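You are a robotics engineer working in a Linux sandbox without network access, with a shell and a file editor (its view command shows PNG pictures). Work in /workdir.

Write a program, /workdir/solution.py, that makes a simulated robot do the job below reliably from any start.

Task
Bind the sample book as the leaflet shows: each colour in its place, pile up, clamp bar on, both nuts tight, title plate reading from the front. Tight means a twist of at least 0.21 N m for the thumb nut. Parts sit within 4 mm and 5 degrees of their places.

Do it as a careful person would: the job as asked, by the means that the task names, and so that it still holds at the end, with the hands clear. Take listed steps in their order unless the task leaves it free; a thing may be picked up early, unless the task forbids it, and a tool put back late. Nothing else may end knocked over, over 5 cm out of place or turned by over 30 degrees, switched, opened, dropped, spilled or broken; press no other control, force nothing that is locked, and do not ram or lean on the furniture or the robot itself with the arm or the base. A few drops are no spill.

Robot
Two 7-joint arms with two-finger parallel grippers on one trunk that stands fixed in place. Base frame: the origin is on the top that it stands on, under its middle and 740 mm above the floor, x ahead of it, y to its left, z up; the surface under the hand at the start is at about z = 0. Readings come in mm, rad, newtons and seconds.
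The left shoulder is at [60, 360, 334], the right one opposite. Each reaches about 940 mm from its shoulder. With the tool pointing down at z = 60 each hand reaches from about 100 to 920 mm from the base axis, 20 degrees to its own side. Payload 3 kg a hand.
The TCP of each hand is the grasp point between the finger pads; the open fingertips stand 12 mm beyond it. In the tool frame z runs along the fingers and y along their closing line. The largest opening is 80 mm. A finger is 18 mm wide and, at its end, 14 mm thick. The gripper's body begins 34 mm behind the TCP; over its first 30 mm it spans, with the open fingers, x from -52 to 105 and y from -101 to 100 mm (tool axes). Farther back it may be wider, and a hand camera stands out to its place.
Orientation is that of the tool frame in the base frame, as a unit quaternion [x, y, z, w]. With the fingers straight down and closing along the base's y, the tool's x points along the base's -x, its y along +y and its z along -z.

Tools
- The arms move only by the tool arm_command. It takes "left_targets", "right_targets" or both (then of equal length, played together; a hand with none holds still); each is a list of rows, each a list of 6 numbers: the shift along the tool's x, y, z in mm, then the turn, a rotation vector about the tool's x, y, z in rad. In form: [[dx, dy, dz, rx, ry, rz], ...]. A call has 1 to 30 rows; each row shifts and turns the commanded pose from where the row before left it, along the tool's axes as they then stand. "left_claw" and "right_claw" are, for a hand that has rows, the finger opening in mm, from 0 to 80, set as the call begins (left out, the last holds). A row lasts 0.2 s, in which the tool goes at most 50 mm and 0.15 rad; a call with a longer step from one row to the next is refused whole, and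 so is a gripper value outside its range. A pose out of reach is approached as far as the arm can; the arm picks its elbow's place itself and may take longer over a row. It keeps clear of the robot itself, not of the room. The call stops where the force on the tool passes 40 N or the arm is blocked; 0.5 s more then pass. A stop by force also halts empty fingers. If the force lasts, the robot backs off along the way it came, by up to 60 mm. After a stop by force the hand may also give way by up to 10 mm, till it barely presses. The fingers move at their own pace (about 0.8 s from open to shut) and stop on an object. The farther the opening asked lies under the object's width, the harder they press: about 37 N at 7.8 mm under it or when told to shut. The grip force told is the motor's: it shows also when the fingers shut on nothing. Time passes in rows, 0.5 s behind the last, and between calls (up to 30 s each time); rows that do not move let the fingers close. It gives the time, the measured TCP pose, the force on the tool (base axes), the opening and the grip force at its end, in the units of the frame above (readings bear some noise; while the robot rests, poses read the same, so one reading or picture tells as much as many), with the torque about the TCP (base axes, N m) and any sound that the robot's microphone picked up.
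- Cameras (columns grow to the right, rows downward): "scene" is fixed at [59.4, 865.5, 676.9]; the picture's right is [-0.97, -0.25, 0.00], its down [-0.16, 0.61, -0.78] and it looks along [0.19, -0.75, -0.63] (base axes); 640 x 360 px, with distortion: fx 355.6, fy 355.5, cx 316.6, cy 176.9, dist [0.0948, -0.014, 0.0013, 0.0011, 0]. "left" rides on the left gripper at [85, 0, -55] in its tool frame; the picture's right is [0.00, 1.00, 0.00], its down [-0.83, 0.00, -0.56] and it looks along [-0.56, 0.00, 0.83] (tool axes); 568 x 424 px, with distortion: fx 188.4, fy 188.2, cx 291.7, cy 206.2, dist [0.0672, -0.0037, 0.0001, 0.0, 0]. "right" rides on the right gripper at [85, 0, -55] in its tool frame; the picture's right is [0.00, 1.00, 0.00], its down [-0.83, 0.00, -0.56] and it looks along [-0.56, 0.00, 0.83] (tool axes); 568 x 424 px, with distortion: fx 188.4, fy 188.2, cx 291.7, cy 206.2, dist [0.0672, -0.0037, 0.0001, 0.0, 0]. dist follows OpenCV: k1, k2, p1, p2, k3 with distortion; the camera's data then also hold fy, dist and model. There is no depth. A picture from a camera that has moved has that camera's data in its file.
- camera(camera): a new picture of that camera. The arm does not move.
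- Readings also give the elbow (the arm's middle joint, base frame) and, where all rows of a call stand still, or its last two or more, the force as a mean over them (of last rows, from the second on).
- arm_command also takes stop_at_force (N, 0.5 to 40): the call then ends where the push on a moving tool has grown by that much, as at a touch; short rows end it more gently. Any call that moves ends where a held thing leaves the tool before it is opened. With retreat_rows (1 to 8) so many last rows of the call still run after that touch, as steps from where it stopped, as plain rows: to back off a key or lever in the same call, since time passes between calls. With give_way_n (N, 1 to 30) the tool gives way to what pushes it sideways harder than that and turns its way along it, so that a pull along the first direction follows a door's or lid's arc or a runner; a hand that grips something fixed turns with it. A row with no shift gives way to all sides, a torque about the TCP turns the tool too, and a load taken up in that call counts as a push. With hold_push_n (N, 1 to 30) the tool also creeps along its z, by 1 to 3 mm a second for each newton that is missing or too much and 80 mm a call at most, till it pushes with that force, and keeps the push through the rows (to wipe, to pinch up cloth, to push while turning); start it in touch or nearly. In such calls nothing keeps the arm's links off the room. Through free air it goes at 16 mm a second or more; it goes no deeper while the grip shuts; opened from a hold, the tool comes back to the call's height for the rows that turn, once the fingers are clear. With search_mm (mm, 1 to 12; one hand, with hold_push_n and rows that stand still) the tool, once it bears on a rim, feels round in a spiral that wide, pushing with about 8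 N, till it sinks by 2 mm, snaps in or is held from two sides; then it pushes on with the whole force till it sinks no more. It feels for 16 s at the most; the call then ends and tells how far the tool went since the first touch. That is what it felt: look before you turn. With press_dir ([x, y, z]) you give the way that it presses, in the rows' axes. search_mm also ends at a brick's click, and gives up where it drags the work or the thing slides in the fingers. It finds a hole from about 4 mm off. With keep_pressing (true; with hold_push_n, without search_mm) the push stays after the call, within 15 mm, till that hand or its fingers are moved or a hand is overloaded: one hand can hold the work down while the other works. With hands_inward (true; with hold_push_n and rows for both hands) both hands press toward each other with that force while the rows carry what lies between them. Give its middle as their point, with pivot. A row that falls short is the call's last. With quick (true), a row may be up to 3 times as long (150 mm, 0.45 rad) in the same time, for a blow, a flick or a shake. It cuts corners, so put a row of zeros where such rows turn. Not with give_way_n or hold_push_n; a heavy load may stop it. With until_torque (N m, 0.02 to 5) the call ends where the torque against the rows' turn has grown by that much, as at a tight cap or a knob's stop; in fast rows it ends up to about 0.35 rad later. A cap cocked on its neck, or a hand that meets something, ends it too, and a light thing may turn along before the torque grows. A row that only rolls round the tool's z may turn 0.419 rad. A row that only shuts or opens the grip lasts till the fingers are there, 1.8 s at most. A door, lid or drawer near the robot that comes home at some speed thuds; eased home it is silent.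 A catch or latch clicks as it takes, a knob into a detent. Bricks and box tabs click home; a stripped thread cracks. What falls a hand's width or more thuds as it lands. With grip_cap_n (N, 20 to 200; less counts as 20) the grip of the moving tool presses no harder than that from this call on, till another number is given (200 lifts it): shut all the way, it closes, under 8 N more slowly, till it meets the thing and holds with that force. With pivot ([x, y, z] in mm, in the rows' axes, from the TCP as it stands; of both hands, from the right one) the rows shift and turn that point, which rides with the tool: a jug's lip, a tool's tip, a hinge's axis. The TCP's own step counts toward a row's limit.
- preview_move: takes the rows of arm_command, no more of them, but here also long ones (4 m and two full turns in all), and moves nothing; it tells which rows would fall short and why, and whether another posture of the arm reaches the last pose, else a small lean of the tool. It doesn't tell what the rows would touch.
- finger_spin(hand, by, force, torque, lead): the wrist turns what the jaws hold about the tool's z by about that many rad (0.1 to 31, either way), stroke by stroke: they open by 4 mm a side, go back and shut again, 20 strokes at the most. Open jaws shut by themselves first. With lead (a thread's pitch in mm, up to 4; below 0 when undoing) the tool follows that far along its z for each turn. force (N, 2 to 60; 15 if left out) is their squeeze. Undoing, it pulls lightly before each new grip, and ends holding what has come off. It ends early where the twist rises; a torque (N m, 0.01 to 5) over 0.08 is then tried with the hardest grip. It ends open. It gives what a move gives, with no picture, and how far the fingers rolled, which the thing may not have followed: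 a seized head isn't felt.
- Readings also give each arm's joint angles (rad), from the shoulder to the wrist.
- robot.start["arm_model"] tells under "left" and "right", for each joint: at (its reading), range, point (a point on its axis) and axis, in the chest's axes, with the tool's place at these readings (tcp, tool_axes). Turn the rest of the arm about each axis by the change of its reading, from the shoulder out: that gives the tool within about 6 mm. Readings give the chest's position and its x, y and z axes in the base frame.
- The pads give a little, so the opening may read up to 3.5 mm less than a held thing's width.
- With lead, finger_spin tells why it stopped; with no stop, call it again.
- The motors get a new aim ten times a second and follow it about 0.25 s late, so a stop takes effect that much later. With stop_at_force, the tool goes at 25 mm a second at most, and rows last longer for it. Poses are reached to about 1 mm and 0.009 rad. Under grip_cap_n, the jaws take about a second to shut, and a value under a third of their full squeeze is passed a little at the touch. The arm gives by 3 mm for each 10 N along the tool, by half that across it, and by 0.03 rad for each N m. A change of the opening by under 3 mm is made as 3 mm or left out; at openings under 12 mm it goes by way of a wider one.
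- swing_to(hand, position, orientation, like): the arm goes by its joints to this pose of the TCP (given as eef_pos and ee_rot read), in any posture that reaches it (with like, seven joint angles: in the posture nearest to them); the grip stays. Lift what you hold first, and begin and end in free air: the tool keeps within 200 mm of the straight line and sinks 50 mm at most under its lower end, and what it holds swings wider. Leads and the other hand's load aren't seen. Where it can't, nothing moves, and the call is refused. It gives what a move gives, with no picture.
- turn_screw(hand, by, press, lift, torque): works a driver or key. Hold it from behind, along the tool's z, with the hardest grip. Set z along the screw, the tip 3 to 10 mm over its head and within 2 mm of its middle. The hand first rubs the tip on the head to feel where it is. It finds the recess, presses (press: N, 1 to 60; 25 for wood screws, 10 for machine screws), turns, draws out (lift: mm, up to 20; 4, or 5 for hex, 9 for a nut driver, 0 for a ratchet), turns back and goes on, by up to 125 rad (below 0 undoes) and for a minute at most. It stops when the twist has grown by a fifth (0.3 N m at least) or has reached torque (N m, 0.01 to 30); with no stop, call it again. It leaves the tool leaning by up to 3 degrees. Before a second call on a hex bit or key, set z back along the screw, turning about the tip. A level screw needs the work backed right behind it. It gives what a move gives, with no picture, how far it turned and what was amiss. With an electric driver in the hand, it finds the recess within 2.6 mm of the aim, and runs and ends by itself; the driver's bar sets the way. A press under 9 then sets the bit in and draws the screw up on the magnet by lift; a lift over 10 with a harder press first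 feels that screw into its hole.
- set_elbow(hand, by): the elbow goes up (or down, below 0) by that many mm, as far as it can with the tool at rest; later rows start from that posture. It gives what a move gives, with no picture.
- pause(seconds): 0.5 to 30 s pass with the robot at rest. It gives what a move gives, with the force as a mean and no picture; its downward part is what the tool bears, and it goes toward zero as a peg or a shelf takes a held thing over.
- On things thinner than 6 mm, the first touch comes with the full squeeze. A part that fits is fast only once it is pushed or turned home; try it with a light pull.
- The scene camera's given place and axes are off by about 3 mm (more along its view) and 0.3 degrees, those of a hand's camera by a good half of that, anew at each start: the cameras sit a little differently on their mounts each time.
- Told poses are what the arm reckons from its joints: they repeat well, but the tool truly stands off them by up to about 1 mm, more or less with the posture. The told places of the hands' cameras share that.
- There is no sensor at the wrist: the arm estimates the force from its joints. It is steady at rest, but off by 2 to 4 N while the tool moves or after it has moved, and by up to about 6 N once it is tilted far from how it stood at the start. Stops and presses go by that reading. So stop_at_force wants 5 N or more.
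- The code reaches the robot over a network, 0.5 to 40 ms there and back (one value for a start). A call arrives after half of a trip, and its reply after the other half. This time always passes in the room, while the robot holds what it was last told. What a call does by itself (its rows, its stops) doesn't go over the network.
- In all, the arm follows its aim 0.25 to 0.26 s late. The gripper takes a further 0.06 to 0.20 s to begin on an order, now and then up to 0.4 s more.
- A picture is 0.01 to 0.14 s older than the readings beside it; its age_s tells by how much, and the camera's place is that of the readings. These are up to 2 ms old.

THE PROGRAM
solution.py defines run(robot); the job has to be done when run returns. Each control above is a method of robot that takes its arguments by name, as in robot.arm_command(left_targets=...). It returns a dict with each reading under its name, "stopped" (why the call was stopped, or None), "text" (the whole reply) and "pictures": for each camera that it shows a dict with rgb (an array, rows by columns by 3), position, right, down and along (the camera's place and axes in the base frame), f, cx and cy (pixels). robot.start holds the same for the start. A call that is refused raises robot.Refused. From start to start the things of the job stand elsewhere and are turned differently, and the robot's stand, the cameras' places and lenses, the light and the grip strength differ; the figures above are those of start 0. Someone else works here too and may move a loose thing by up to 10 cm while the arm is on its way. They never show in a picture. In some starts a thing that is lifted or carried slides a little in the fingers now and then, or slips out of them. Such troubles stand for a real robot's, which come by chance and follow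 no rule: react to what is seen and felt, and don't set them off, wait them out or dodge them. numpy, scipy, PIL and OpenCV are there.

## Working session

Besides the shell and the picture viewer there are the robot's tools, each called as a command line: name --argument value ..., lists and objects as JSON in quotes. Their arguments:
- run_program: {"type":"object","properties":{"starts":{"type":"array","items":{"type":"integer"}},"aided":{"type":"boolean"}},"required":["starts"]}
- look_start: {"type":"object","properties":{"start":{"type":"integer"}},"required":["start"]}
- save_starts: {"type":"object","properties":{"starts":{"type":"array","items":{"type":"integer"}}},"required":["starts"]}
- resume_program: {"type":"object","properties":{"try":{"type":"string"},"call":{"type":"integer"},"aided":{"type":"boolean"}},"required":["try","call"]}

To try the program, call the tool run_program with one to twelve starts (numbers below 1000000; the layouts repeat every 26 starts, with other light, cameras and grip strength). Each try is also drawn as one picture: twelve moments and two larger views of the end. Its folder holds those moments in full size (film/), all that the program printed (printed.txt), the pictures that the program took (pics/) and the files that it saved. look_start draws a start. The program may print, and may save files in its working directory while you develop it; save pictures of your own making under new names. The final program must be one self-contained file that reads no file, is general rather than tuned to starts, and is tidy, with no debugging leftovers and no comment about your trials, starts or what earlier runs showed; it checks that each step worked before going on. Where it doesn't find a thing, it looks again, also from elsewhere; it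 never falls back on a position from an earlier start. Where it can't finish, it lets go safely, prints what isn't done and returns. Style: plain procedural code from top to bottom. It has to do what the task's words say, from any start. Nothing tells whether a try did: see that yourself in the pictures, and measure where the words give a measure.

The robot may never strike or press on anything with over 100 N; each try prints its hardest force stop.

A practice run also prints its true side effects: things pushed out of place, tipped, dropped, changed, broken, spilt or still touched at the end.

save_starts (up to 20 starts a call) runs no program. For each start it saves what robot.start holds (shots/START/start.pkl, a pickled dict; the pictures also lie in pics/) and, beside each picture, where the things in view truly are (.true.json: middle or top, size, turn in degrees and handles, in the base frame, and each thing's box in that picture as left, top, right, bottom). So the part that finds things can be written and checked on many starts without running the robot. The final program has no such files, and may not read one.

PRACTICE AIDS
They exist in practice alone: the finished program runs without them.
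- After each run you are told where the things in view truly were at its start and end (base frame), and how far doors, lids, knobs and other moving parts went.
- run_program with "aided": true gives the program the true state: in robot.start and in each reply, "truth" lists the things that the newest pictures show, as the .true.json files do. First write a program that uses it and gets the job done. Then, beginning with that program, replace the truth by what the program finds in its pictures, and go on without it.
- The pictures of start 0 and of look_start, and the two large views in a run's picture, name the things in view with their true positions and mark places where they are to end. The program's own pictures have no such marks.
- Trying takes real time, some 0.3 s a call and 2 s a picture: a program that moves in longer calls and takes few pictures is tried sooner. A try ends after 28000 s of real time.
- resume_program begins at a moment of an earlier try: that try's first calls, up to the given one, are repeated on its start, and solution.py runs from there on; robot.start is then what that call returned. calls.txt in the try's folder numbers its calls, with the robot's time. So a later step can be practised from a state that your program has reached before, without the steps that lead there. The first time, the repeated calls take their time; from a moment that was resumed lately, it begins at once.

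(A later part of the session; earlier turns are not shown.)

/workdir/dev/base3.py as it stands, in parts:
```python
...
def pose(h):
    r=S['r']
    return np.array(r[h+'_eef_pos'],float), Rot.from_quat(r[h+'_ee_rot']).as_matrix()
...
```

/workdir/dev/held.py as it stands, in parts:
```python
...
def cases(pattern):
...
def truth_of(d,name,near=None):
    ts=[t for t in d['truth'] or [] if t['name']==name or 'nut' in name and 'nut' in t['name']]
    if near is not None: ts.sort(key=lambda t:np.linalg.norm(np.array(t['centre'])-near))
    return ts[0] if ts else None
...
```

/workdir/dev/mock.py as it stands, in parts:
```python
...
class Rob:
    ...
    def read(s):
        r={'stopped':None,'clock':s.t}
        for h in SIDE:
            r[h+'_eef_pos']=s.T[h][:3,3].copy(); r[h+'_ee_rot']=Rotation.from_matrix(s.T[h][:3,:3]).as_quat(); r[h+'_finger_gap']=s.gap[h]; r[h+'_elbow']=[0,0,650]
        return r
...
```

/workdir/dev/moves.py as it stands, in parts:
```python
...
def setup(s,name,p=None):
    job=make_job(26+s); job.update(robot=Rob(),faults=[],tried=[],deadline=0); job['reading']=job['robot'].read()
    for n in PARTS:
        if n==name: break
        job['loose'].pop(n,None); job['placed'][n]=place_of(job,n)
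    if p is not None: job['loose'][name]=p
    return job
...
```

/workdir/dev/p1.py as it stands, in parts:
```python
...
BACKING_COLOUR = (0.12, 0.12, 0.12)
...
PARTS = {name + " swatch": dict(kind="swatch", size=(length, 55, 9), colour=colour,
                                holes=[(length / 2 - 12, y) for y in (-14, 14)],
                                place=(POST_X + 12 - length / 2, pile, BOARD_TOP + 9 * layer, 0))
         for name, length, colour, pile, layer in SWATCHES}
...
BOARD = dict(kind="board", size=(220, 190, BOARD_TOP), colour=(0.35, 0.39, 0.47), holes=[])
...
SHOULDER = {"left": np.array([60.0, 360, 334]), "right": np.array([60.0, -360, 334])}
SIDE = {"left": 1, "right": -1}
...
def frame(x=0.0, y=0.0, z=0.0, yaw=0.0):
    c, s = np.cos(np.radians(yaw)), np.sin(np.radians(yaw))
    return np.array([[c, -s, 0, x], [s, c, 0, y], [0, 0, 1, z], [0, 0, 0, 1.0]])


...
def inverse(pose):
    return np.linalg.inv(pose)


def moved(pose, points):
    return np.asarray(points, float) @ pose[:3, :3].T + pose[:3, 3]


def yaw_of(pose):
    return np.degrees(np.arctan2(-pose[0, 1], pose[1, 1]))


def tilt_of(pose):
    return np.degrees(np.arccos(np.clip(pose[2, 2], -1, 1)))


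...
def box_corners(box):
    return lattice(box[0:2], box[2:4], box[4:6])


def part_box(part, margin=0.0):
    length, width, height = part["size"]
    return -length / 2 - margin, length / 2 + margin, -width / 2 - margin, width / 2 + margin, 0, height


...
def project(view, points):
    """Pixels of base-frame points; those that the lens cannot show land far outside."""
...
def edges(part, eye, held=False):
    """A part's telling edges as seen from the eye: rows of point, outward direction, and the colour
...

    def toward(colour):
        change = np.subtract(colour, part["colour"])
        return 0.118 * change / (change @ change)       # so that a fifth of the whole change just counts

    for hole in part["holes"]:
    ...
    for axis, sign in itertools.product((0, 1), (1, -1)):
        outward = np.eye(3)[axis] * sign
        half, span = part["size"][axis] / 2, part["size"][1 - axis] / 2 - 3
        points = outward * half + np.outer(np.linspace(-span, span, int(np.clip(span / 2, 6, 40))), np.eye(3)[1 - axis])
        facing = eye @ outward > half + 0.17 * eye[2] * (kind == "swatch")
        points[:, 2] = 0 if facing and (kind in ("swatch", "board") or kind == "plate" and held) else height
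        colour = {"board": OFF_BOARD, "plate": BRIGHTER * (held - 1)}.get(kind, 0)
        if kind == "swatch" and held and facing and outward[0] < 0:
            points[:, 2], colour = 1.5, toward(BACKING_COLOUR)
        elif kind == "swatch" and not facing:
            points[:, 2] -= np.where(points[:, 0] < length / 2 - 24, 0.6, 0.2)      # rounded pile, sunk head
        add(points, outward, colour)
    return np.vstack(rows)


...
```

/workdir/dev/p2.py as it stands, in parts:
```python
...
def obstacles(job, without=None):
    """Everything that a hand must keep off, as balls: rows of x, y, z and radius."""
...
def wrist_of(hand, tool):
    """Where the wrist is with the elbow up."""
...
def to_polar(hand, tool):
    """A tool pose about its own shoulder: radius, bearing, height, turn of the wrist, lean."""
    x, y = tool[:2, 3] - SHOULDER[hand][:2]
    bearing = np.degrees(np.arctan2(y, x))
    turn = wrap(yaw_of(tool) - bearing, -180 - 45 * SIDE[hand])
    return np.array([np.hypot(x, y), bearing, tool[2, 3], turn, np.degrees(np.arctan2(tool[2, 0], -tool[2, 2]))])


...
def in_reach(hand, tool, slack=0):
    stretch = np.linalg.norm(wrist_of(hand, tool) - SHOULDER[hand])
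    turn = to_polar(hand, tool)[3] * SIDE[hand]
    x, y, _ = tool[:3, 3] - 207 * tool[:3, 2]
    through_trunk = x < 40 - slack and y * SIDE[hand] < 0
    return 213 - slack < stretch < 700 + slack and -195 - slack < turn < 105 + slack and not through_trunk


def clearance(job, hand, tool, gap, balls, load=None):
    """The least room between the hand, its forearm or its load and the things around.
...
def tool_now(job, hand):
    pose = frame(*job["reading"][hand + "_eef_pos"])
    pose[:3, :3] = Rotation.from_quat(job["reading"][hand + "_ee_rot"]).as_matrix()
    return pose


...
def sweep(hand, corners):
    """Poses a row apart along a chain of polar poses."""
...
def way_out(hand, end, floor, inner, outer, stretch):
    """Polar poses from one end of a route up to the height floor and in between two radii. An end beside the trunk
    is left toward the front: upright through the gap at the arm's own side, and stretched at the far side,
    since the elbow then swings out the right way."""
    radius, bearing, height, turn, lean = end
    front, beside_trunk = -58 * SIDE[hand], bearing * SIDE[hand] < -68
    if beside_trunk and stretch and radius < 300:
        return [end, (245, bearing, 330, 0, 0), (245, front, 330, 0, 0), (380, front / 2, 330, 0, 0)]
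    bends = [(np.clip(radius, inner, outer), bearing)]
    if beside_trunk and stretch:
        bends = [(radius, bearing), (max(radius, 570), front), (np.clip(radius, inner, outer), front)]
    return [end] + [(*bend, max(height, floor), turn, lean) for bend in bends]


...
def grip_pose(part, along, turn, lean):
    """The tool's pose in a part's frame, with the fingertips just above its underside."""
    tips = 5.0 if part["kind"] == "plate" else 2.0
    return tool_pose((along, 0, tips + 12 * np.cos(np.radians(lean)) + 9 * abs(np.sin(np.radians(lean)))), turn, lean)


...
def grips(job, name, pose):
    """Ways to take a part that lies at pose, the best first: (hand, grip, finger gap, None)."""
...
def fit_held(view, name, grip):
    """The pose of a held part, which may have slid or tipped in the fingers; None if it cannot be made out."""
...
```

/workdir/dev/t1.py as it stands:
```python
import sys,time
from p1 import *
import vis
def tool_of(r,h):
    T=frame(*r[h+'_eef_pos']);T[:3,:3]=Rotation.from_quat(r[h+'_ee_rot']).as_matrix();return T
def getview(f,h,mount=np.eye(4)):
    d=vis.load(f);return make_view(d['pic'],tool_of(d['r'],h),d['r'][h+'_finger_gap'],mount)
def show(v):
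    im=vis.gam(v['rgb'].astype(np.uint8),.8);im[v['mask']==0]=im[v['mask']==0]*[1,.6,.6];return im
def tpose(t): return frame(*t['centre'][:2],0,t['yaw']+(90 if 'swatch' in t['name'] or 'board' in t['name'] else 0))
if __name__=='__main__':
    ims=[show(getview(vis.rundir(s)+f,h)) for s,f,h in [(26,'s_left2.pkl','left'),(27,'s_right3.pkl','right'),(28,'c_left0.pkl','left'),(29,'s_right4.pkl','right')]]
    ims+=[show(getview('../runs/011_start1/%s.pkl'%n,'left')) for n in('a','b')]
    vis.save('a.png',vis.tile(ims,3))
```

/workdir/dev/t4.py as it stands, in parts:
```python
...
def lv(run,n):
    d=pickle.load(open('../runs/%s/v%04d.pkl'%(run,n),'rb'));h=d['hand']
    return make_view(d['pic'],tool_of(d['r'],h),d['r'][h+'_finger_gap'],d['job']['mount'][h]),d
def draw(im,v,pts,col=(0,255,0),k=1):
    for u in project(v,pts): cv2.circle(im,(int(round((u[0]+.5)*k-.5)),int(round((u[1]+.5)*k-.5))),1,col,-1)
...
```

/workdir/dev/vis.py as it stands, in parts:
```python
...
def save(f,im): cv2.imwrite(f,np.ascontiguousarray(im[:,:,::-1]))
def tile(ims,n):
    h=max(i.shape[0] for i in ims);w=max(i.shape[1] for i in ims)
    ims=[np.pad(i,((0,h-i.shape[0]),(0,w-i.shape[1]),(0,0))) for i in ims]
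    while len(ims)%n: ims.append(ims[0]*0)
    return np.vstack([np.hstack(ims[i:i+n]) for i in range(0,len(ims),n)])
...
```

```bash
cd /workdir; cat dev/t30.py; echo ------; cat dev/t32.py; echo ------; cat dev/mock.py; echo -----; cat dev/moves.py; echo ----; cat dev/dbg.py; cat dev/build.py
```

```text
exec(open("moves.py").read().split("if __name__")[0])
job=setup(4,'green swatch'); name='green swatch'; pose=job['loose'][name]; print(pose[:2,3],yaw_of(pose))
g=pose@grip_pose(PARTS[name],36,0,40); balls=obstacles(job,name)
for b in (0,25,70):
    t=g@frame(z=-b); print(np.round(to_polar('right',t)),in_reach('right',t),np.linalg.norm(wrist_of('right',t)-SHOULDER['right']),clearance(job,'right',t,75,balls))
goal=g@frame(z=-70); now=tool_now(job,'right'); balls=obstacles(job)
for corners in routes('right',to_polar('right',now),to_polar('right',goal)):
    P=sweep('right',corners)
    print(round(min(np.linalg.norm(wrist_of('right',t)-SHOULDER['right']) for t in P)),round(min(clearance(job,'right',t,80,balls) for t in P)))
t0=time.time(); [clearance(job,'right',t,80,balls) for t in P]; print((time.time()-t0)/len(P))
t0=time.time(); [in_reach('right',t) for t in P]; print((time.time()-t0)/len(P))
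for c in [(23,'blue swatch',frame(611,-186,0,7)),(21,'first nut',frame(165,449))]: print(play(c))
------
exec(open("moves.py").read().split("if __name__")[0])
job=setup(4,'green swatch'); name='green swatch'; pose=job['loose'][name]
g=pose@grip_pose(PARTS[name],36,0,40)
goal=g@frame(z=-70); now=tool_now(job,'right'); balls=obstacles(job)
for k,corners in enumerate(routes('right',to_polar('right',now),to_polar('right',goal))):
    if k in (0,5):
        print(np.round(corners))
        for t in sweep('right',corners)[::2]:
            d=[distance_to_boxes(t,HAND_BOXES,b[None]) for b in balls[:84]]
            print(np.round(to_polar('right',t)),round(clearance(job,'right',t,80,balls)),balls[np.argmin(d)],round(min(d)))
------
exec(open("plan.py").read().split("if __name__")[0])
import contextlib, sys, copy
class Rob:
    class Refused(Exception): pass
    def __init__(s):
        s.T={h:from_polar(h,(400,62*SIDE[h],340,0,0)) for h in SIDE}; s.gap={h:80. for h in SIDE}; s.t=0
    def read(s):
        r={'stopped':None,'clock':s.t}
        for h in SIDE:
            r[h+'_eef_pos']=s.T[h][:3,3].copy(); r[h+'_ee_rot']=Rotation.from_matrix(s.T[h][:3,:3]).as_quat(); r[h+'_finger_gap']=s.gap[h]; r[h+'_elbow']=[0,0,650]
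        return r
    def arm_command(s,**k):
        for h in SIDE:
            for row in k.get(h+'_targets',[]): s.T[h]=s.T[h]@nudge([*row[:3],*np.degrees(row[3:])]); s.t+=0.2
            if h+'_claw' in k: s.gap[h]=k[h+'_claw']
        s.t+=0.8; return s.read()
    def preview_move(s,**k): return {'text':'every row is in reach'}
W={}
def holds(job,hand,name): return True
def upside_down(*a): return False
def see(job,hand,name,centre):
    job['reading']['clock']+=1
    if W.get('shove') is not None and W['seen']:
        job['loose'][name]=W.pop('shove')
    W['seen']=True
    return True
def look_for(job,name):
    W['ev'].append('lookfor'); job['robot'].t+=60; job['reading']=job['robot'].read(); return True
_rf=reach_for
def reach_for(job,name,h):
    p=_rf(job,name,h); W['seen']=False; W['shove']=None
    if p is None: W['ev'].append('NOPLAN'); return p
    if p[3] is not None:
        pose=job['loose'][name]; part=PARTS[name]; half=np.array(part['size'])/2; tips=moved(p[1],[(0,0,12)] if not p[2] else [(0,47,12),(0,-47,12)]); tip=min(tips,key=lambda t:np.linalg.norm((t-np.clip(t,-half,half))[:2])+99*(t[:2]@p[3][:2]>0 and np.linalg.norm((t+p[3]-np.clip(t+p[3],-half,half))[:2])>np.linalg.norm((t-np.clip(t,-half,half))[:2])))
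        c=np.clip(tip,-half,half)*('nut' not in name); c[2]=0; d=np.linalg.norm(p[3])
        W['shove']=shoved(part,pose,c,p[3]/d,int(d-6))[-1]; W['ev'].append('shove%s%s(%.0f,%.0f)'%(p[0][0],'O' if p[2] else '',*W['shove'][:2,3]))
    else: W['ev'].append(p[0][0])
    return p
def line_up(job,hand,name,grip):
    seat=seat_for(job,name,hand,grip)
    if seat is None: return None
    if not travel(job,hand,viewing_pose(job,seat@grip,seat),(PARTS[name],inverse(grip)),without=name): W['ev'].append('NOWAY'); return None
    return grip,seat
def _lower(job,hand,name,grip,seat): return move(job,hand,[seat@grip])
set_on_post=set_in_pocket=thread_on=_lower
def tighten(*a): return True
def sits(job,hand,name): return any(travel(job, hand, tool_pose((*job["board"][:2, 3], height), yaw * SIDE[hand])) for yaw, height in ((0, 165), (-70, 165), (40, 165), (-30, 260)))
def board_views(job,hand): return iter(())
_ld=lay_down
def lay_down(job,hand,name,grip):
    _ld(job,hand,name,grip); p=job['loose'][name]
    job['loose'][name]=frame(*(moved(p,NUT_MIDDLE) if 'nut' in name else p[:3,3])[:2],0,yaw_of(p)); W['ev'].append('lay(%.0f,%.0f)'%tuple(p[:2,3]))
def one(a):
    s,seed=a; rng=np.random.default_rng(s*1000+seed)
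    job=make_job(26+s); job.update(robot=Rob(),faults=[],tried=[],deadline=0); job['reading']=job['robot'].read(); out=[]; t0=time.time()
    for name in PARTS:
        W['ev']=[]
        if name not in job['loose']: job['placed'][name]=place_of(job,name); continue
        if seed and rng.random()<0.35:
            for _ in range(30):
                a=rng.uniform(0,6.283); r=rng.uniform(30,100); p=frame(r*np.cos(a),r*np.sin(a))@job['loose'][name]@frame(yaw=rng.uniform(-30,30))
                b=obstacles(job,name); b[:,3]=b[:,3].clip(0,85)
                if distance_to_boxes(p,[(*part_box(PARTS[name])[:4],0,40)],b)>8 and (np.abs(p[:2,3]-job['table'])<(310,540)).all(): job['loose'][name]=p; break
        p=job['loose'][name]
        ok=fit_part(job,name)
        if len(W['ev'])>(1 if not seed else 4) or not ok: out.append('%s%s(%.0f,%.0f,y%.0f): %s'%('' if ok else 'FAIL ',name.split()[0],*p[:2,3],yaw_of(p),' '.join(W['ev'][:12])))
        job['loose'].pop(name,None); job['placed'][name]=place_of(job,name)
    return 'L%d/%d %.0fs '%(s,seed,time.time()-t0)+' | '.join(out)
if __name__=='__main__':
    import multiprocessing as mp
    seeds=eval(sys.argv[1]); Ls=eval(sys.argv[2]) if len(sys.argv)>2 else range(26)
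    with mp.Pool() as P:
        for r in P.imap(one,[(s,k) for k in seeds for s in Ls]): print(r,flush=True)
-----
"""single third-party moves through the mock; prints hard ones, saves them"""
exec(open("mock.py").read().split("def one(a)")[0])
import pickle
def setup(s,name,p=None):
    job=make_job(26+s); job.update(robot=Rob(),faults=[],tried=[],deadline=0); job['reading']=job['robot'].read()
    for n in PARTS:
        if n==name: break
        job['loose'].pop(n,None); job['placed'][n]=place_of(job,n)
    if p is not None: job['loose'][name]=p
    return job
def gen(k):
    rng=np.random.default_rng(k); s=k%26; name=list(PARTS)[rng.integers(14)]; job=setup(s,name)
    if name not in job['loose']: return
    for _ in range(30):
        a=rng.uniform(0,6.283); r=rng.uniform(50,100); p=frame(r*np.cos(a),r*np.sin(a))@job['loose'][name]@frame(yaw=rng.uniform(-25,25))
        b=obstacles(job,name); b[:,3]=b[:,3].clip(0,90)
        if distance_to_boxes(p,[(*part_box(PARTS[name])[:4],0,40)],b)>10 and (np.abs(moved(p,box_corners(part_box(PARTS[name])))[:,:2]-job['table'])<(390,590)).all(): return s,name,p
def play(c):
    s,name,p=c; job=setup(s,name,p); W['ev']=[]; t0=time.time()
    ok=fit_part(job,name)
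    return ok,len(W['ev']),'%sL%d %s(%.0f,%.0f,y%.0f) by%.0f %.0fs: %s'%('' if ok else 'FAIL ',s,name.split()[0],*p[:2,3],yaw_of(p),job['board'][1,3],time.time()-t0,' '.join(W['ev'][:9]))
_lf=look_for
def look_for(job,name):
    job['robot'].t+=700; return _lf(job,name)
def one(k):
    c=gen(k)
    return c and (c,play(c))
if __name__=='__main__':
    import multiprocessing as mp
    out=[]
    with mp.Pool(2) as P:
        if sys.argv[1]=='gen':
            for r in P.imap(one,range(int(sys.argv[2]))):
                if r:
                    out.append(r)
                    if not r[1][0] or 'shove' in r[1][2]: print(r[1][2],flush=True)
            print(len(out),sum(not r[1][0] for r in out)); pickle.dump([r[0] for r in out if not r[1][0] or 'shove' in r[1][2]],open('hard.pkl','wb'))
        else:
            C=pickle.load(open('hard.pkl','rb')); I=eval(sys.argv[2]) if len(sys.argv)>2 else range(len(C))
            for i,r in zip(I,P.imap(play,[C[i] for i in I])): print(i,r[2],flush=True); out.append(r[0])
            print(len(out),'fails',out.count(False))
----


# ================================================================ dev hooks
import pickle as _pk, time as _tm, traceback as _tb
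_LOG = open('log.txt', 'w'); _D = {'all': [], 'n': 0, 'depth': 0, 'job': None, 'truth': {}}
def _f(x):
    if isinstance(x, np.ndarray) and x.shape == (4, 4):
        t = tilt_of(x); return '[%.1f %.1f %.1f y%.1f t%.1f]' % (*x[:3, 3], yaw_of(x), t if t < 90 else np.degrees(np.arctan2(x[2, 0], -x[2, 2])))
    if isinstance(x, np.ndarray): return str(np.round(x, 1)) if x.size < 8 else '<a>'
    if isinstance(x, dict): return ''
    if isinstance(x, (list, tuple, set)): return '(' + ','.join(_f(y) for y in x) + ')' if len(x) < 5 else '<%d>' % len(x)
    if isinstance(x, (float, np.floating)): return '%.2f' % x
    return str(x)
def _log(*a): print(' ' * _D['depth'] + ' '.join(_f(x) for x in a), file=_LOG, flush=True)
def _wrap(name, pre=False):
    f = globals()[name]
    def g(*a, **k):
        if pre: _log('>' + name, *a[1:], '#%d' % _D['n']); _D['depth'] += 1
        try: r = f(*a, **k)
        finally:
            if pre: _D['depth'] -= 1
        _log(name, *(a[1:] if not pre else ()), '->', r)
        return r
    globals()[name] = g
for _n in ['fit_part', 'take', 'put_in', 'lay_down', 'look_for', 'get_bearings', 'set_on_post', 'set_in_pocket', 'thread_on', 'tighten', 'come_round', 'draw_tight']:
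    if _n in globals(): _wrap(_n, True)
for _n in ['reach_for', 'line_up', 'sink', 'sits', 'upside_down']:
    if _n in globals(): _wrap(_n)
_travel = travel
def travel(job, hand, goal, *a, **k):
    r = _travel(job, hand, goal, *a, **k)
    if not r: _log('travel FAILED', hand, goal)
    return r
def _tr(name):
    t = _D['truth'].get(name if 'nut' not in name else 'x')
    if 'nut' in name: return [(t['centre'], t['yaw'], t['tilt']) for t in _D['all'] if 'nut' in t['name']]
    return ('truth', t['centre'], t['yaw'], t['tilt']) if t else ()
_fit = fit_closely
def fit_closely(view, part, guess, spread):
    r = _fit(view, part, guess, spread)
    if r[1] > 0.5 or spread[0] == 3:
        n = [n for n in PARTS if PARTS[n] is part][0]
        _log('fit', n, r, 'off', inverse(guess) @ r[0], *_tr(n))
    return r
_fb = fit_board
def twist_now(job, hand):
    t = job['reading'][hand + '_ft_torque'][2]; _log('twist_now', hand, '->', '%.2f/%.1f' % (t, gap_now(job, hand))); return t
def fit_board(job, view, guess, judge=min):
    r = _fb(job, view, guess, judge); _log('board', r, job['board'], *_tr('sample board')); return r
_see = see
def see(job, hand, name, centre):
    r = _see(job, hand, name, centre); _log('see', name, r, job['loose'].get(name) if r else '', *_tr(name)); return r
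_rng = np.random.default_rng(); _dropped = set()
_lu = line_up
def line_up(job, hand, name, grip):
    if _DROP and name not in _dropped and list(PARTS).index(name) > _D.get('hard', -1) and holds(job, hand, name):
        _dropped.add(name); seat = seat_for(job, name, hand, grip)
        if seat is not None and _rng.random() < _DROP:
            goal = viewing_pose(job, seat @ grip, seat)
            if _travel(job, hand, goal, (PARTS[name], inverse(grip)), without=name):
                a = _rng.uniform(0, 6.283); u = np.array([np.cos(a), np.sin(a), 0])
                p = moved(job['board'], [_rng.uniform(-130, 95), _rng.uniform(-115, 115), 0]) - (goal @ inverse(grip))[:3, 3]; p[2] = 0
                if move(job, hand, [frame(*p - 25 * u) @ goal], 30):
                    move(job, hand, [frame(*p + 10 * u) @ goal], 18, **{hand + '_claw': 80.0})
                    set_fingers(job, hand, 80); _log('INJECTED DROP', name, tool_now(job, hand) @ inverse(grip)); return None
    return _lu(job, hand, name, grip)
class _Robot:
    def __init__(s, r): s.r = r; s.start = r.start; s.Refused = r.Refused
    def __getattr__(s, n):
        f = getattr(s.r, n)
        def g(**k):
            _D['n'] += 1
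            r = f(**k)
            if n == 'camera':
                job = _D['job']; h = k['camera']
                _D['truth'] = {t['name']: t for t in r.get('truth') or []}
                _D['all'] = r.get('truth') or []
                p = dict(r['pictures'][h]); p['rgb'] = cv2.imencode('.jpg', p['rgb'], [1, 96])[1] if _JPG else p['rgb']
                _pk.dump({'pic': p, 'r': {k: v for k, v in job['reading'].items() if k not in ('pictures', 'text')}, 'truth': [t for t in r.get('truth') or [] if any(w in t['name'] for w in ('swatch', 'nut', 'bar', 'plate', 'board', 'leaflet'))], 'hand': h,
                          'job': {k: v for k, v in job.items() if k not in ('robot', 'reading')}}, open('v%04d.pkl' % _D['n'], 'wb'))
                _log('pic', _D['n'], h, tool_now(job, h))
            elif n == 'arm_command' and 'stop_at_force' in k and r['stopped'] and k['stop_at_force'] in (7, 12) and r['left_eef_pos' if 'left_targets' in k else 'right_eef_pos'][2] < 24:
                _log('touch', r['left_eef_pos' if 'left_targets' in k else 'right_eef_pos'])
            elif n == 'preview_move':
                if 'every row is in reach' not in r['text']: _log('preview:', r['text'][:170].replace('\n', ' '))
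            elif r['stopped'] and 'force on the tool changed' not in r['stopped'] or n != 'arm_command':
                _log('!!', '#%d' % _D['n'], 't%.0f' % r['clock'], r['left_eef_pos' if 'left_targets' in k else 'right_eef_pos'], (r['stopped'] or '').split(';')[0][11:200], r['text'].split('\n')[-1][:300] if n != 'arm_command' else '')
            if n != 'camera' and n != 'preview_move':
                for l in r['text'].split('\n'):
                    if 'sound' in l or 'heard' in l or 'microphone' in l: _log('!!', l[:150])
            return r
        return g
_JPG = False
_gb = get_bearings
def get_bearings(job):
    _D['job'] = job
    if _RESUME:
        st = _pk.load(open(_RESUME, 'rb')); job.update(st['job']); _D['n'] = st['n']
        job['reading'] = job['robot'].arm_command(left_targets=[[0.] * 6]); return True
    r = _gb(job); _log({k: 0 for k in job}, 'loose', len(job['loose']), 'missing', [n for n in PARTS if n not in job['loose']], job['board'], job['leaflet'])
    if r and _DROP: _D['hard'] = max([i for i, n in enumerate(PARTS) if n in job['loose'] and next(grips(job, n, job['loose'][n]), None) is None], default=-1)
    return r
_fp = fit_part
def fit_part(job, name):
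    if name in job['placed']: return 'left'
    _pk.dump({'job': {k: v for k, v in job.items() if k not in ('robot', 'reading')}, 'n': _D['n']}, open('state_%s.pkl' % name.replace(' ', '_'), 'wb'))
    if name == _STOP: raise SystemExit
    return _fp(job, name)
_run = run
def run(robot):
    try: _run(_Robot(robot))
    except SystemExit: pass
    except Exception: _log(_tb.format_exc()); print(_tb.format_exc()[-400:])
    _log('cpu', _tm.process_time())
import sys
a=dict(x.split('=',1) for x in sys.argv[1:] if '=' in x)
s=open('/workdir/dev/p1.py').read()+open('/workdir/dev/p2.py').read()
if 'final' not in sys.argv:
    if 'extra' in a: s+=open('/workdir/dev/'+a['extra']).read()
    d=open('/workdir/dev/dbg.py').read()
    if 'resume' in a:
        import base64
        d=d.replace("_pk.load(open(_RESUME, 'rb'))","_pk.loads(__import__('base64').b64decode(%r))"%base64.b64encode(open(a['resume'],'rb').read()))
    s+='\n_RESUME=%r\n_STOP=%r\n_DROP=%r\n'%(a.get('resume'),a.get('stop'),float(a.get('drop',0)))+d
compile(s,'s','exec')
open('/workdir/solution.py','w').write(s)
```

```bash
cd /workdir/dev; OMP_NUM_THREADS=1 python3 t32.py
```

```text
[[400. -62. 340.  -0.  -0.]
 [400. -62. 340.  -0.  -0.]
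 [380.  29. 330.   0.   0.]
 [245.  58. 330.   0.   0.]
 [245. 113. 330.   0.   0.]
 [223. 113.  71.  46.  40.]]
[399. -56. 339.   0.  -0.] 99 [  60. -360.    0.  101.] 99
[396. -45. 338.  -0.  -0.] 99 [  60. -360.    0.  101.] 99
[394. -34. 337.  -0.  -0.] 99 [  60. -360.    0.  101.] 99
[391. -22. 336.   0.  -0.] 99 [  60. -360.    0.  101.] 99
[389. -11. 334.   0.  -0.] 99 [  60. -360.    0.  101.] 99
[386.   1. 333.   0.  -0.] 99 [  60. -360.    0.  101.] 99
[384.  12. 332.   0.  -0.] 99 [  60. -360.    0.  101.] 99
[381.  23. 331.   0.  -0.] 99 [  60. -360.    0.  101.] 99
[358.  34. 330.   0.  -0.] 99 [  60. -360.    0.  101.] 99
[312.  44. 330.   0.  -0.] 99 [  60. -360.    0.  101.] 99
[268.  53. 330.   0.  -0.] 54 [  60. -360.  390.  101.] 54
[245.  65. 330.   0.  -0.] 32 [  60. -360.  390.  101.] 32
[245.  79. 330.   0.  -0.] 32 [  60. -360.  390.  101.] 32
[245.  93. 330.   0.  -0.] 32 [  60. -360.  390.  101.] 32
[245. 106. 330.   0.  -0.] 32 [  60. -360.  390.  101.] 32
[243. 113. 301.   5.   4.] 11 [  0.   0. 405.  33.] 11
[238. 113. 244.  15.  13.] 4 [  0.   0. 345.  33.] 4
[233. 113. 186.  25.  22.] -3 [  0.   0. 285.  33.] -3
[228. 113. 128.  35.  31.] 11 [  0.   0. 165.  33.] 11
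[223. 113.  71.  46.  40.] 21 [  0.   0. 105.  33.] 21
[[400. -62. 340.  -0.  -0.]
 [400. -62. 340.  -0.  -0.]
 [380.  29. 330.   0.   0.]
 [245.  58. 330.   0.   0.]
 [245. 113. 330.   0.   0.]
 [223. 113.  71.  46.  40.]]
[399. -56. 339.   0.  -0.] 99 [  60. -360.    0.  101.] 99
[396. -45. 338.  -0.  -0.] 99 [  60. -360.    0.  101.] 99
[394. -34. 337.  -0.  -0.] 99 [  60. -360.    0.  101.] 99
[391. -22. 336.   0.  -0.] 99 [  60. -360.    0.  101.] 99
[389. -11. 334.   0.  -0.] 99 [  60. -360.    0.  101.] 99
[386.   1. 333.   0.  -0.] 99 [  60. -360.    0.  101.] 99
[384.  12. 332.   0.  -0.] 99 [  60. -360.    0.  101.] 99
[381.  23. 331.   0.  -0.] 99 [  60. -360.    0.  101.] 99
[358.  34. 330.   0.  -0.] 99 [  60. -360.    0.  101.] 99
[312.  44. 330.   0.  -0.] 99 [  60. -360.    0.  101.] 99
[268.  53. 330.   0.  -0.] 54 [  60. -360.  390.  101.] 54
[245.  65. 330.   0.  -0.] 32 [  60. -360.  390.  101.] 32
[245.  79. 330.   0.  -0.] 32 [  60. -360.  390.  101.] 32
[245.  93. 330.   0.  -0.] 32 [  60. -360.  390.  101.] 32
[245. 106. 330.   0.  -0.] 32 [  60. -360.  390.  101.] 32
[243. 113. 301.   5.   4.] 11 [  0.   0. 405.  33.] 11
[238. 113. 244.  15.  13.] 4 [  0.   0. 345.  33.] 4
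[233. 113. 186.  25.  22.] -3 [  0.   0. 285.  33.] -3
[228. 113. 128.  35.  31.] 11 [  0.   0. 165.  33.] 11
[223. 113.  71.  46.  40.] 21 [  0.   0. 105.  33.] 21
```

```bash
cd /workdir/dev; cat x5.py; cat > t33.py <<'E'
exec(open("moves.py").read().split("if __name__")[0])
job=setup(4,'green swatch'); name='green swatch'; pose=job['loose'][name]
print(pose[:2,3],yaw_of(pose))
for p in itertools.islice(grips(job,name,pose),12):
    print(p[0],np.round(p[1][:3,3]),np.round(to_polar(p[0],pose@p[1])),p[2], np.round((pose@p[1])[:3,3]))
g=pose@grip_pose(PARTS[name],36,0,40)
goal=g@frame(z=-70); now=tool_now(job,'right'); balls=obstacles(job)
e=to_polar('right',goal)
for back in (113,118,125,135):
  for h in (150,200,330):
    corners=np.array([(245,58,330,0,0),(245,back,330,0,0),(245,back,h,e[3],e[4]),e])
    P=sweep('right',corners)
    print(back,h,round(min(clearance(job,'right',t,80,balls) for t in P)),all(in_reach('right',t,8) for t in P),round(min(np.linalg.norm(wrist_of('right',t)-SHOULDER['right']) for t in P)))
E
OMP_NUM_THREADS=1 python3 t33.py
```

```text
def run(robot):
    import pickle
    job = dict(robot=robot, reading=robot.start, mount={hand: np.eye(4) for hand in SIDE}, tint={},
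               board=None, leaflet=None, table=None, loose={}, placed={}, faults=[], tried=[], turned=0, deadline=0)
    _D['job']=job
    for hand in SIDE:
        x, _, z = tool_now(job, hand)[:3, 3]
        shift(job, hand, (0, 0, max(380 - z, 0)), 40); shift(job, hand, (min(520 - x, 0), 0, 0), 40); set_fingers(job, hand, 47)
    for hand in ("left", "right", "left"): park(job, hand)
    out=[]
    def pv(hand,poses):
        rows = rows_through([tool_now(job, hand), *poses], 4000, 7)
        try: return robot.r.preview_move(**{hand + "_targets": rows})["text"]
        except robot.Refused as e: return 'REFUSED '+str(e)
    travel(job,'right',from_polar('right',(380,40,200,0,0)))
    for r in (110,125,140,160,190,230):
        for turn in range(-90,181,30):
            for lean in (-22,0,22,40):
                g=from_polar('right',(r,40,16,turn,lean))
                way=sweep('right',[to_polar('right',tool_now(job,'right')),np.array([380,40,120,turn,lean]),to_polar('right',g@frame(z=-70))])
                out.append(('map',r,turn,lean,pv('right',way[::-4][::-1]+[g])))
    pose=frame(47,-184,0,159)
    for turn in (0,180):
        for lean in (-22,-12,0,12,23,40):
            for along in (-36,0,36):
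                g=pose@grip_pose(PARTS['green swatch'],along,turn,lean)
                out.append(('green',turn,lean,along,pv('right',[g@frame(z=-70),g])))
    pickle.dump(out,open('pv.pkl','wb'))
[  47. -184.] 159.0
right [18.  0. 17.] [185.  99.  17.  60.  40.] 67 [  30. -178.   17.]
right [36.  0. 17.] [195. 104.  17.  55.  30.] 67 [  13. -171.   17.]
right [27.  0. 17.] [190. 102.  17.  57.  40.] 67 [  22. -174.   17.]
right [43.  0. 17.] [199. 106.  17.  53.  30.] 67 [   7. -169.   17.]
right [36.  0. 17.] [195. 104.  17.  55.  40.] 67 [  13. -171.   17.]
right [43.  0. 17.] [199. 106.  17.  53.  40.] 67 [   7. -169.   17.]
right [18.  0. 17.] [185.  99.  17.  60.  40.] 62 [  30. -178.   17.]
right [36.  0. 17.] [195. 104.  17.  55.  30.] 62 [  13. -171.   17.]
right [27.  0. 17.] [190. 102.  17.  57.  40.] 62 [  22. -174.   17.]
right [43.  0. 17.] [199. 106.  17.  53.  30.] 62 [   7. -169.   17.]
right [36.  0. 17.] [195. 104.  17.  55.  40.] 62 [  13. -171.   17.]
right [43.  0. 17.] [199. 106.  17.  53.  40.] 62 [   7. -169.   17.]
113 150 -13 True 257
113 200 -13 True 257
113 330 -10 True 257
118 150 6 True 257
118 200 6 True 257
118 330 9 True 257
125 150 21 True 257
125 200 21 True 257
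125 330 21 True 257
135 150 21 True 257
135 200 21 True 257
135 330 21 True 257
```

look_start --start 4

```text
clock: 0.0
left_eef_pos: [640.7, -17.6, 276.9]
left_ee_rot: [0.0, 1.0, 0.0, 0.0]
left_wrist_force: [0.0, 0.0, 0.0]
left_ft_torque: [0.0, 0.0, 0.0]
left_finger_gap: 79.9
left_grip_force: 0.0
left_joint angles: [0.531, 0.494, 0.058, 1.518, -0.03, 1.129, 0.593]
left_elbow: [249.0, 243.0, 573.1]
right_eef_pos: [463.4, -434.2, 299.2]
right_ee_rot: [0.0, 1.0, 0.0, 0.0]
right_wrist_force: [0.0, 0.0, 0.0]
right_ft_torque: [0.0, 0.0, 0.0]
right_finger_gap: 79.9
right_grip_force: 0.0
right_joint angles: [-0.185, -0.379, 0.003, 2.559, 0.002, 0.962, -0.183]
right_elbow: [20.9, -352.0, 657.9]
chest position: [0.0, 0.1, 334.1]
chest axes: [[1.0, 0.0004, 0.0], [-0.0004, 1.0, 0.0], [0.0, 0.0, 1.0]]
pictures: runs/033_start4/pics/000_scene.png, runs/033_start4/pics/000_right.png, runs/033_start4/pics/000_left.png
```

View /workdir/runs/033_start4/pics/000_scene.png

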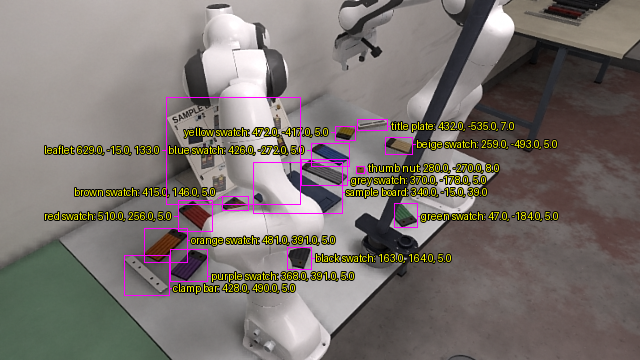

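```bash
cd /workdir/dev; python3 - <<'E'
s=open('p2.py').read()
old="""        return [end, (245, bearing, 330, 0, 0), (245, front, 330, 0, 0), (380, front / 2, 330, 0, 0)]
"""
new="""        past = bearing - 12 * SIDE[hand]
        return [end, (245, past, 330, turn, lean), (245, past, 330, 0, 0), (245, front, 330, 0, 0), (380, front / 2, 330, 0, 0)]
"""
assert old in s
open('p2.py','w').write(s.replace(old,new))
E
OMP_NUM_THREADS=1 python3 moves.py play "[0,1,2,3]"; time OMP_NUM_THREADS=1 python3 mock.py "[0]"
```

```text
0 L4 green(47,-184,y159) by-15 0s: r
1 L23 blue(611,-186,y7) by85 0s: r
2 FAIL L23 blue(645,-186,y7) by85 33s: shover(637,-177) shover(656,-181) shover(675,-182) shover(666,-173) NOPLAN lookfor
3 L21 first(165,449,y0) by185 8s: shovelO(152,523) l lay(210,654) l
4 fails 1
L0/0 2s 
L1/0 2s 
L2/0 4s purple(201,450,y175): l lay(354,510) l | first(198,551,y-95): l lay(240,637) l
L3/0 3s 
L4/0 2s 
L5/0 38s beige(592,-254,y-17): shoverO(569,-331) r
L6/0 4s first(337,415,y148): l lay(386,412) l
L7/0 6s second(307,-440,y-108): r lay(379,-445) r | title(404,-530,y-2): r lay(401,-491) r
L8/0 2s 
L9/0 13s purple(198,341,y67): shover(187,296) r
L10/0 3s 
L11/0 4s first(350,381,y103): l lay(390,377) l | title(218,-439,y-124): r lay(379,-445) r
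L12/0 2s 
L13/0 4s second(272,-429,y163): r lay(337,-540) r
L14/0 6s second(212,-423,y81): r lay(368,-478) r | title(435,-548,y19): r lay(448,-557) r
L15/0 17s first(265,410,y51): r lay(182,94) r | title(246,-379,y-73): shovel(294,-364) l
L16/0 18s yellow(194,-272,y103): shovel(199,-206) l
L17/0 4s grey(384,-56,y0): r lay(634,-390) r
L18/0 3s purple(157,486,y-93): l lay(178,668) l
L19/0 3s second(247,-454,y66): r lay(354,-510) r
L20/0 2s 
L21/0 13s purple(230,385,y-73): shover(270,407) l | first(224,523,y87): l lay(293,593) l
L22/0 20s yellow(106,57,y-65): shover(151,78) r
L23/0 3s purple(159,449,y100): l lay(386,412) l | first(284,402,y-124): l lay(386,412) l
L24/0 2s first(303,415,y148): l lay(379,445) l
L25/0 28s red(618,482,y19): shovel(602,529) l
real	1m57.379s
user	3m26.351s
sys	0m0.128s
```

```bash
cd /workdir/dev; cat t4.py; cat held.py; OMP_NUM_THREADS=1 python3 t4.py 031_start103 75
```

```text
import sys,pickle
from p1 import *
import vis
from t1 import show,tool_of
def lv(run,n):
    d=pickle.load(open('../runs/%s/v%04d.pkl'%(run,n),'rb'));h=d['hand']
    return make_view(d['pic'],tool_of(d['r'],h),d['r'][h+'_finger_gap'],d['job']['mount'][h]),d
def draw(im,v,pts,col=(0,255,0),k=1):
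    for u in project(v,pts): cv2.circle(im,(int(round((u[0]+.5)*k-.5)),int(round((u[1]+.5)*k-.5))),1,col,-1)
if __name__=='__main__':
    run=sys.argv[1];ims=[]
    for n in sys.argv[2:]:
        v,d=lv(run,int(n));ims.append(show(v))
    vis.save('a.png',vis.tile(ims,2))
"""collect held pictures + check pictures from runs: (run, n, name, grip)"""
import re,glob,pickle,sys
from t4 import *
import p1
exec(open('p2.py').read())
def parse_pose(s):
    m=re.match(r'\[(\S+) (\S+) (\S+) y(\S+) t(\S+)\]',s);x,y,z,a,t=map(float,m.groups());return tool_pose((x,y,z),a,t)
def cases(pattern):
    out=[]
    for run in sorted(glob.glob('../runs/'+pattern)):
        L=open(run+'/log.txt').read().split('\n');name=grip=None
        for i,l in enumerate(L):
            m=re.match(r' *>put_in (\w+) (.*) (\[.*\]) #',l)
            if m: name,grip=m.group(2),parse_pose(m.group(3));first=True
            if re.match(r' *put_in ->',l): name=None
            m=re.match(r' *pic (\d+)',l)
            if m and name and first: out.append((run.split('/')[-1],int(m.group(1)),name,grip));first=False
    return out
def truth_of(d,name,near=None):
    ts=[t for t in d['truth'] or [] if t['name']==name or 'nut' in name and 'nut' in t['name']]
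    if near is not None: ts.sort(key=lambda t:np.linalg.norm(np.array(t['centre'])-near))
    return ts[0] if ts else None
if __name__=='__main__':
  E=[]
  for run,n,name,grip in cases(sys.argv[1]):
    if len(sys.argv)>2 and sys.argv[2] not in name: continue
    v,d=lv(run,n);part=PARTS[name];nom=v['tool']@inverse(grip)
    t=truth_of(d,name,nom[:3,3]);tb=truth_of(d,'sample board')
    if t is None or tb is None: continue
    job=dict(d['job']);pose=fit_held(v,name,grip)
    if pose is None: print(run,n,name,'NONE');continue
    ok=fit_board(job,hide(v,moved(pose,box_corners(part_box(part))),4),job['board'],max)
    c=np.array([0,0,part['size'][2]/2]);eb=job['board'][:3,3]-np.array([*tb['centre'][:2],0])
    en=moved(nom,c)-t['centre'];ef=moved(pose,c)-t['centre']
    print(run[-2:],n,name[:6].ljust(6),'g%4.0f %4.0f %3.0f'%(grip[0,3],yaw_of(grip),to_polar('left',grip)[4]),'nom',np.round(en,1),'fit',np.round(ef,1),'board',np.round(eb,1),'rel',np.round(ef-eb,1)[:2],'tilt %.1f'%tilt_of(pose),'' if ok else 'NOBOARD')
    if (len(sys.argv)>2 or 'swatch' in name) and abs(ef[0])<8: E.append([*en,*ef,*eb,*(ef-eb),*(en-eb)])
  E=np.array(E);print(np.round(E.mean(0),2).reshape(-1,3),np.round(E.std(0),2).reshape(-1,3))
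```

```bash
cd /workdir/dev; cat > t34.py <<'E'
from held import *
ims=[]
for run,n in [('031_start103',75),('031_start97',78),('031_start96',160),('031_start98',125)]:
    c=[c for c in cases(run) if c[1]==n][0]; name,grip=c[2:]
    v,d=lv(run,n);part=PARTS[name];t=truth_of(d,name);pose=fit_held(v,name,grip)
    tp=frame(*t['centre'],t['yaw'])@frame(z=-4.5)
    k=4; px=project(v,moved(pose,box_corners(part_box(part,12)))); x0,y0=np.maximum(px.min(0),0).astype(int); x1,y1=np.minimum(px.max(0),(568,424)).astype(int)
    im=np.clip(d['pic']['rgb'].astype(float)*1.4,0,255).astype(np.uint8); im=cv2.resize(im,None,fx=k,fy=k,interpolation=cv2.INTER_CUBIC)
    m=edges(part,moved(inverse(pose),v['pose'][:3,3]),True)
    draw(im,v,moved(pose,m[:,:3]),(0,255,0),k); draw(im,v,moved(tp,m[:,:3]),(255,0,0),k)
    ims.append(cv2.resize(im[y0*k:y1*k,x0*k:x1*k],(700,600)))
    print(name,np.round(moved(pose,[0,0,4.5])-t['centre'],1),t['tilt'],tilt_of(pose),np.round(grip[:3,3]),to_polar('left',grip)[4])
vis.save('a.png',vis.tile(ims,2))
E
OMP_NUM_THREADS=1 python3 t34.py
```

```text
brown swatch [-4.9  0.4  0.7] 1 0.8324088769673552 [-0.  0. 14.] 0.29999999999999977
brown swatch [-4.3 -0.7  0.4] 0 0.39841122623112757 [ 0.  0. 15.] 0.09999999999998677
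red swatch [-2.7 -0.3  1. ] 0 0.3586786051249809 [-0.  0. 14.] 0.09999999999998677
blue swatch [-2.8 -0.1  1. ] 0 0.2314252957116411 [ 0. -0. 14.] -0.1999999999999946
```

View /workdir/dev/a.png

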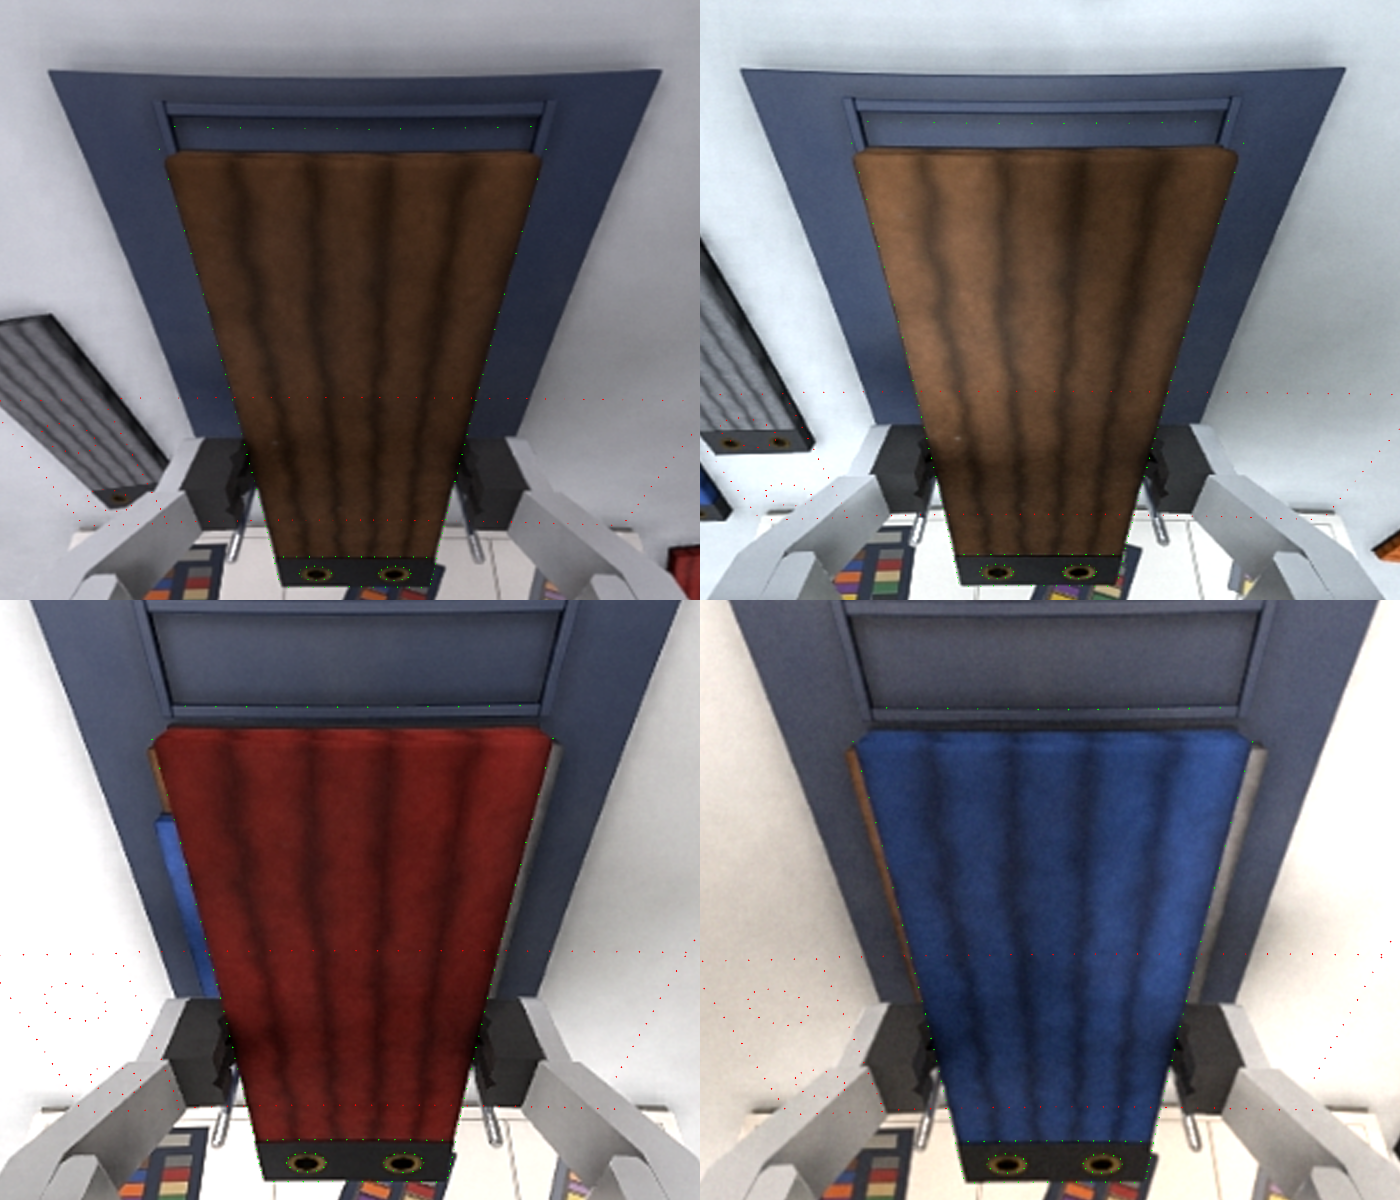

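```bash
cd /workdir/dev; cp p1.py p1_a.bak; OMP_NUM_THREADS=1 python3 held.py '03[01]_*' swatch > /tmp/h0.txt & 
cd /workdir/dev; sleep 3; python3 - <<'E'
s=open('p1.py').read()
old="""    def toward(colour):
        change = np.subtract(colour, part["colour"])
        return 0.118 * change / (change @ change)       # so that a fifth of the whole change just counts
"""
new="""    def toward(colour, blind_to=None):
        change = np.subtract(colour, part["colour"])
        if blind_to is not None and np.ptp(part["colour"]) > 0.1:       # light and shade on that colour make no edge
            change -= np.multiply(blind_to, change @ blind_to / np.dot(blind_to, blind_to))
        return 0.118 * change / (change @ change)       # so that a fifth of the whole change just counts
"""
assert old in s
s=s.replace(old,new).replace("toward(BACKING_COLOUR)",'toward(BACKING_COLOUR, BOARD["colour"])')
open('p1.py','w').write(s)
E
OMP_NUM_THREADS=1 python3 held.py '03[01]_*' swatch > /tmp/h1.txt; wait; tail -11 /tmp/h0.txt; tail -11 /tmp/h1.txt; head -3 /tmp/h1.txt
```

```text
99 395 yellow g   0   -0   0 nom [-0.5 -0.4 -0.2] fit [-0.1 -0.   0.2] board [-0.3 -0.2  0.2] rel [0.1 0.2] tilt 0.7 
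99 427 black  g   0    0  -0 nom [ 0.2 -0.4 -0.8] fit [ 0.5 -0.5 -0. ] board [-1.1  0.2  0.5] rel [ 1.6 -0.6] tilt 1.0 
[[-0.39  0.01  0.29]
 [-0.   -0.07  0.42]
 [-0.25  0.01  0.19]
 [ 0.24 -0.08  0.23]
 [-0.15  0.    0.1 ]] [[1.05 0.56 1.3 ]
 [1.05 0.67 0.61]
 [0.73 0.6  0.2 ]
 [1.02 0.41 0.59]
 [1.13 0.72 1.32]]
99 395 yellow g   0   -0   0 nom [-0.5 -0.4 -0.2] fit [-0.2  0.   0.2] board [-0.3 -0.2  0.2] rel [0.1 0.2] tilt 0.7 
99 427 black  g   0    0  -0 nom [ 0.2 -0.4 -0.8] fit [ 0.5 -0.5 -0. ] board [-1.1  0.2  0.5] rel [ 1.6 -0.6] tilt 1.0 
[[-0.39  0.01  0.29]
 [ 0.02 -0.08  0.4 ]
 [-0.25  0.01  0.19]
 [ 0.27 -0.09  0.21]
 [-0.15  0.    0.1 ]] [[1.05 0.56 1.3 ]
 [1.   0.66 0.62]
 [0.73 0.6  0.2 ]
 [0.94 0.41 0.6 ]
 [1.13 0.72 1.32]]
81 77 brown  g -34    0   0 nom [-0.5 -0.5  0.1] fit [ 0.8 -0.4  0.9] board [-0.2 -0.6  0.2] rel [1.1 0.3] tilt 0.1 
81 105 grey s g -35   -0   0 nom [-0.7 -0.7  0.4] fit [ 0.9 -0.9  0.7] board [-0.4 -0.8  0.3] rel [ 1.3 -0.2] tilt 0.5 
81 130 blue s g   0 -180   0 nom [-1.6  0.3 -1. ] fit [-0.9 -0.9  0.2] board [-0.9 -0.6  0.5] rel [ 0.  -0.3] tilt 0.4 
```

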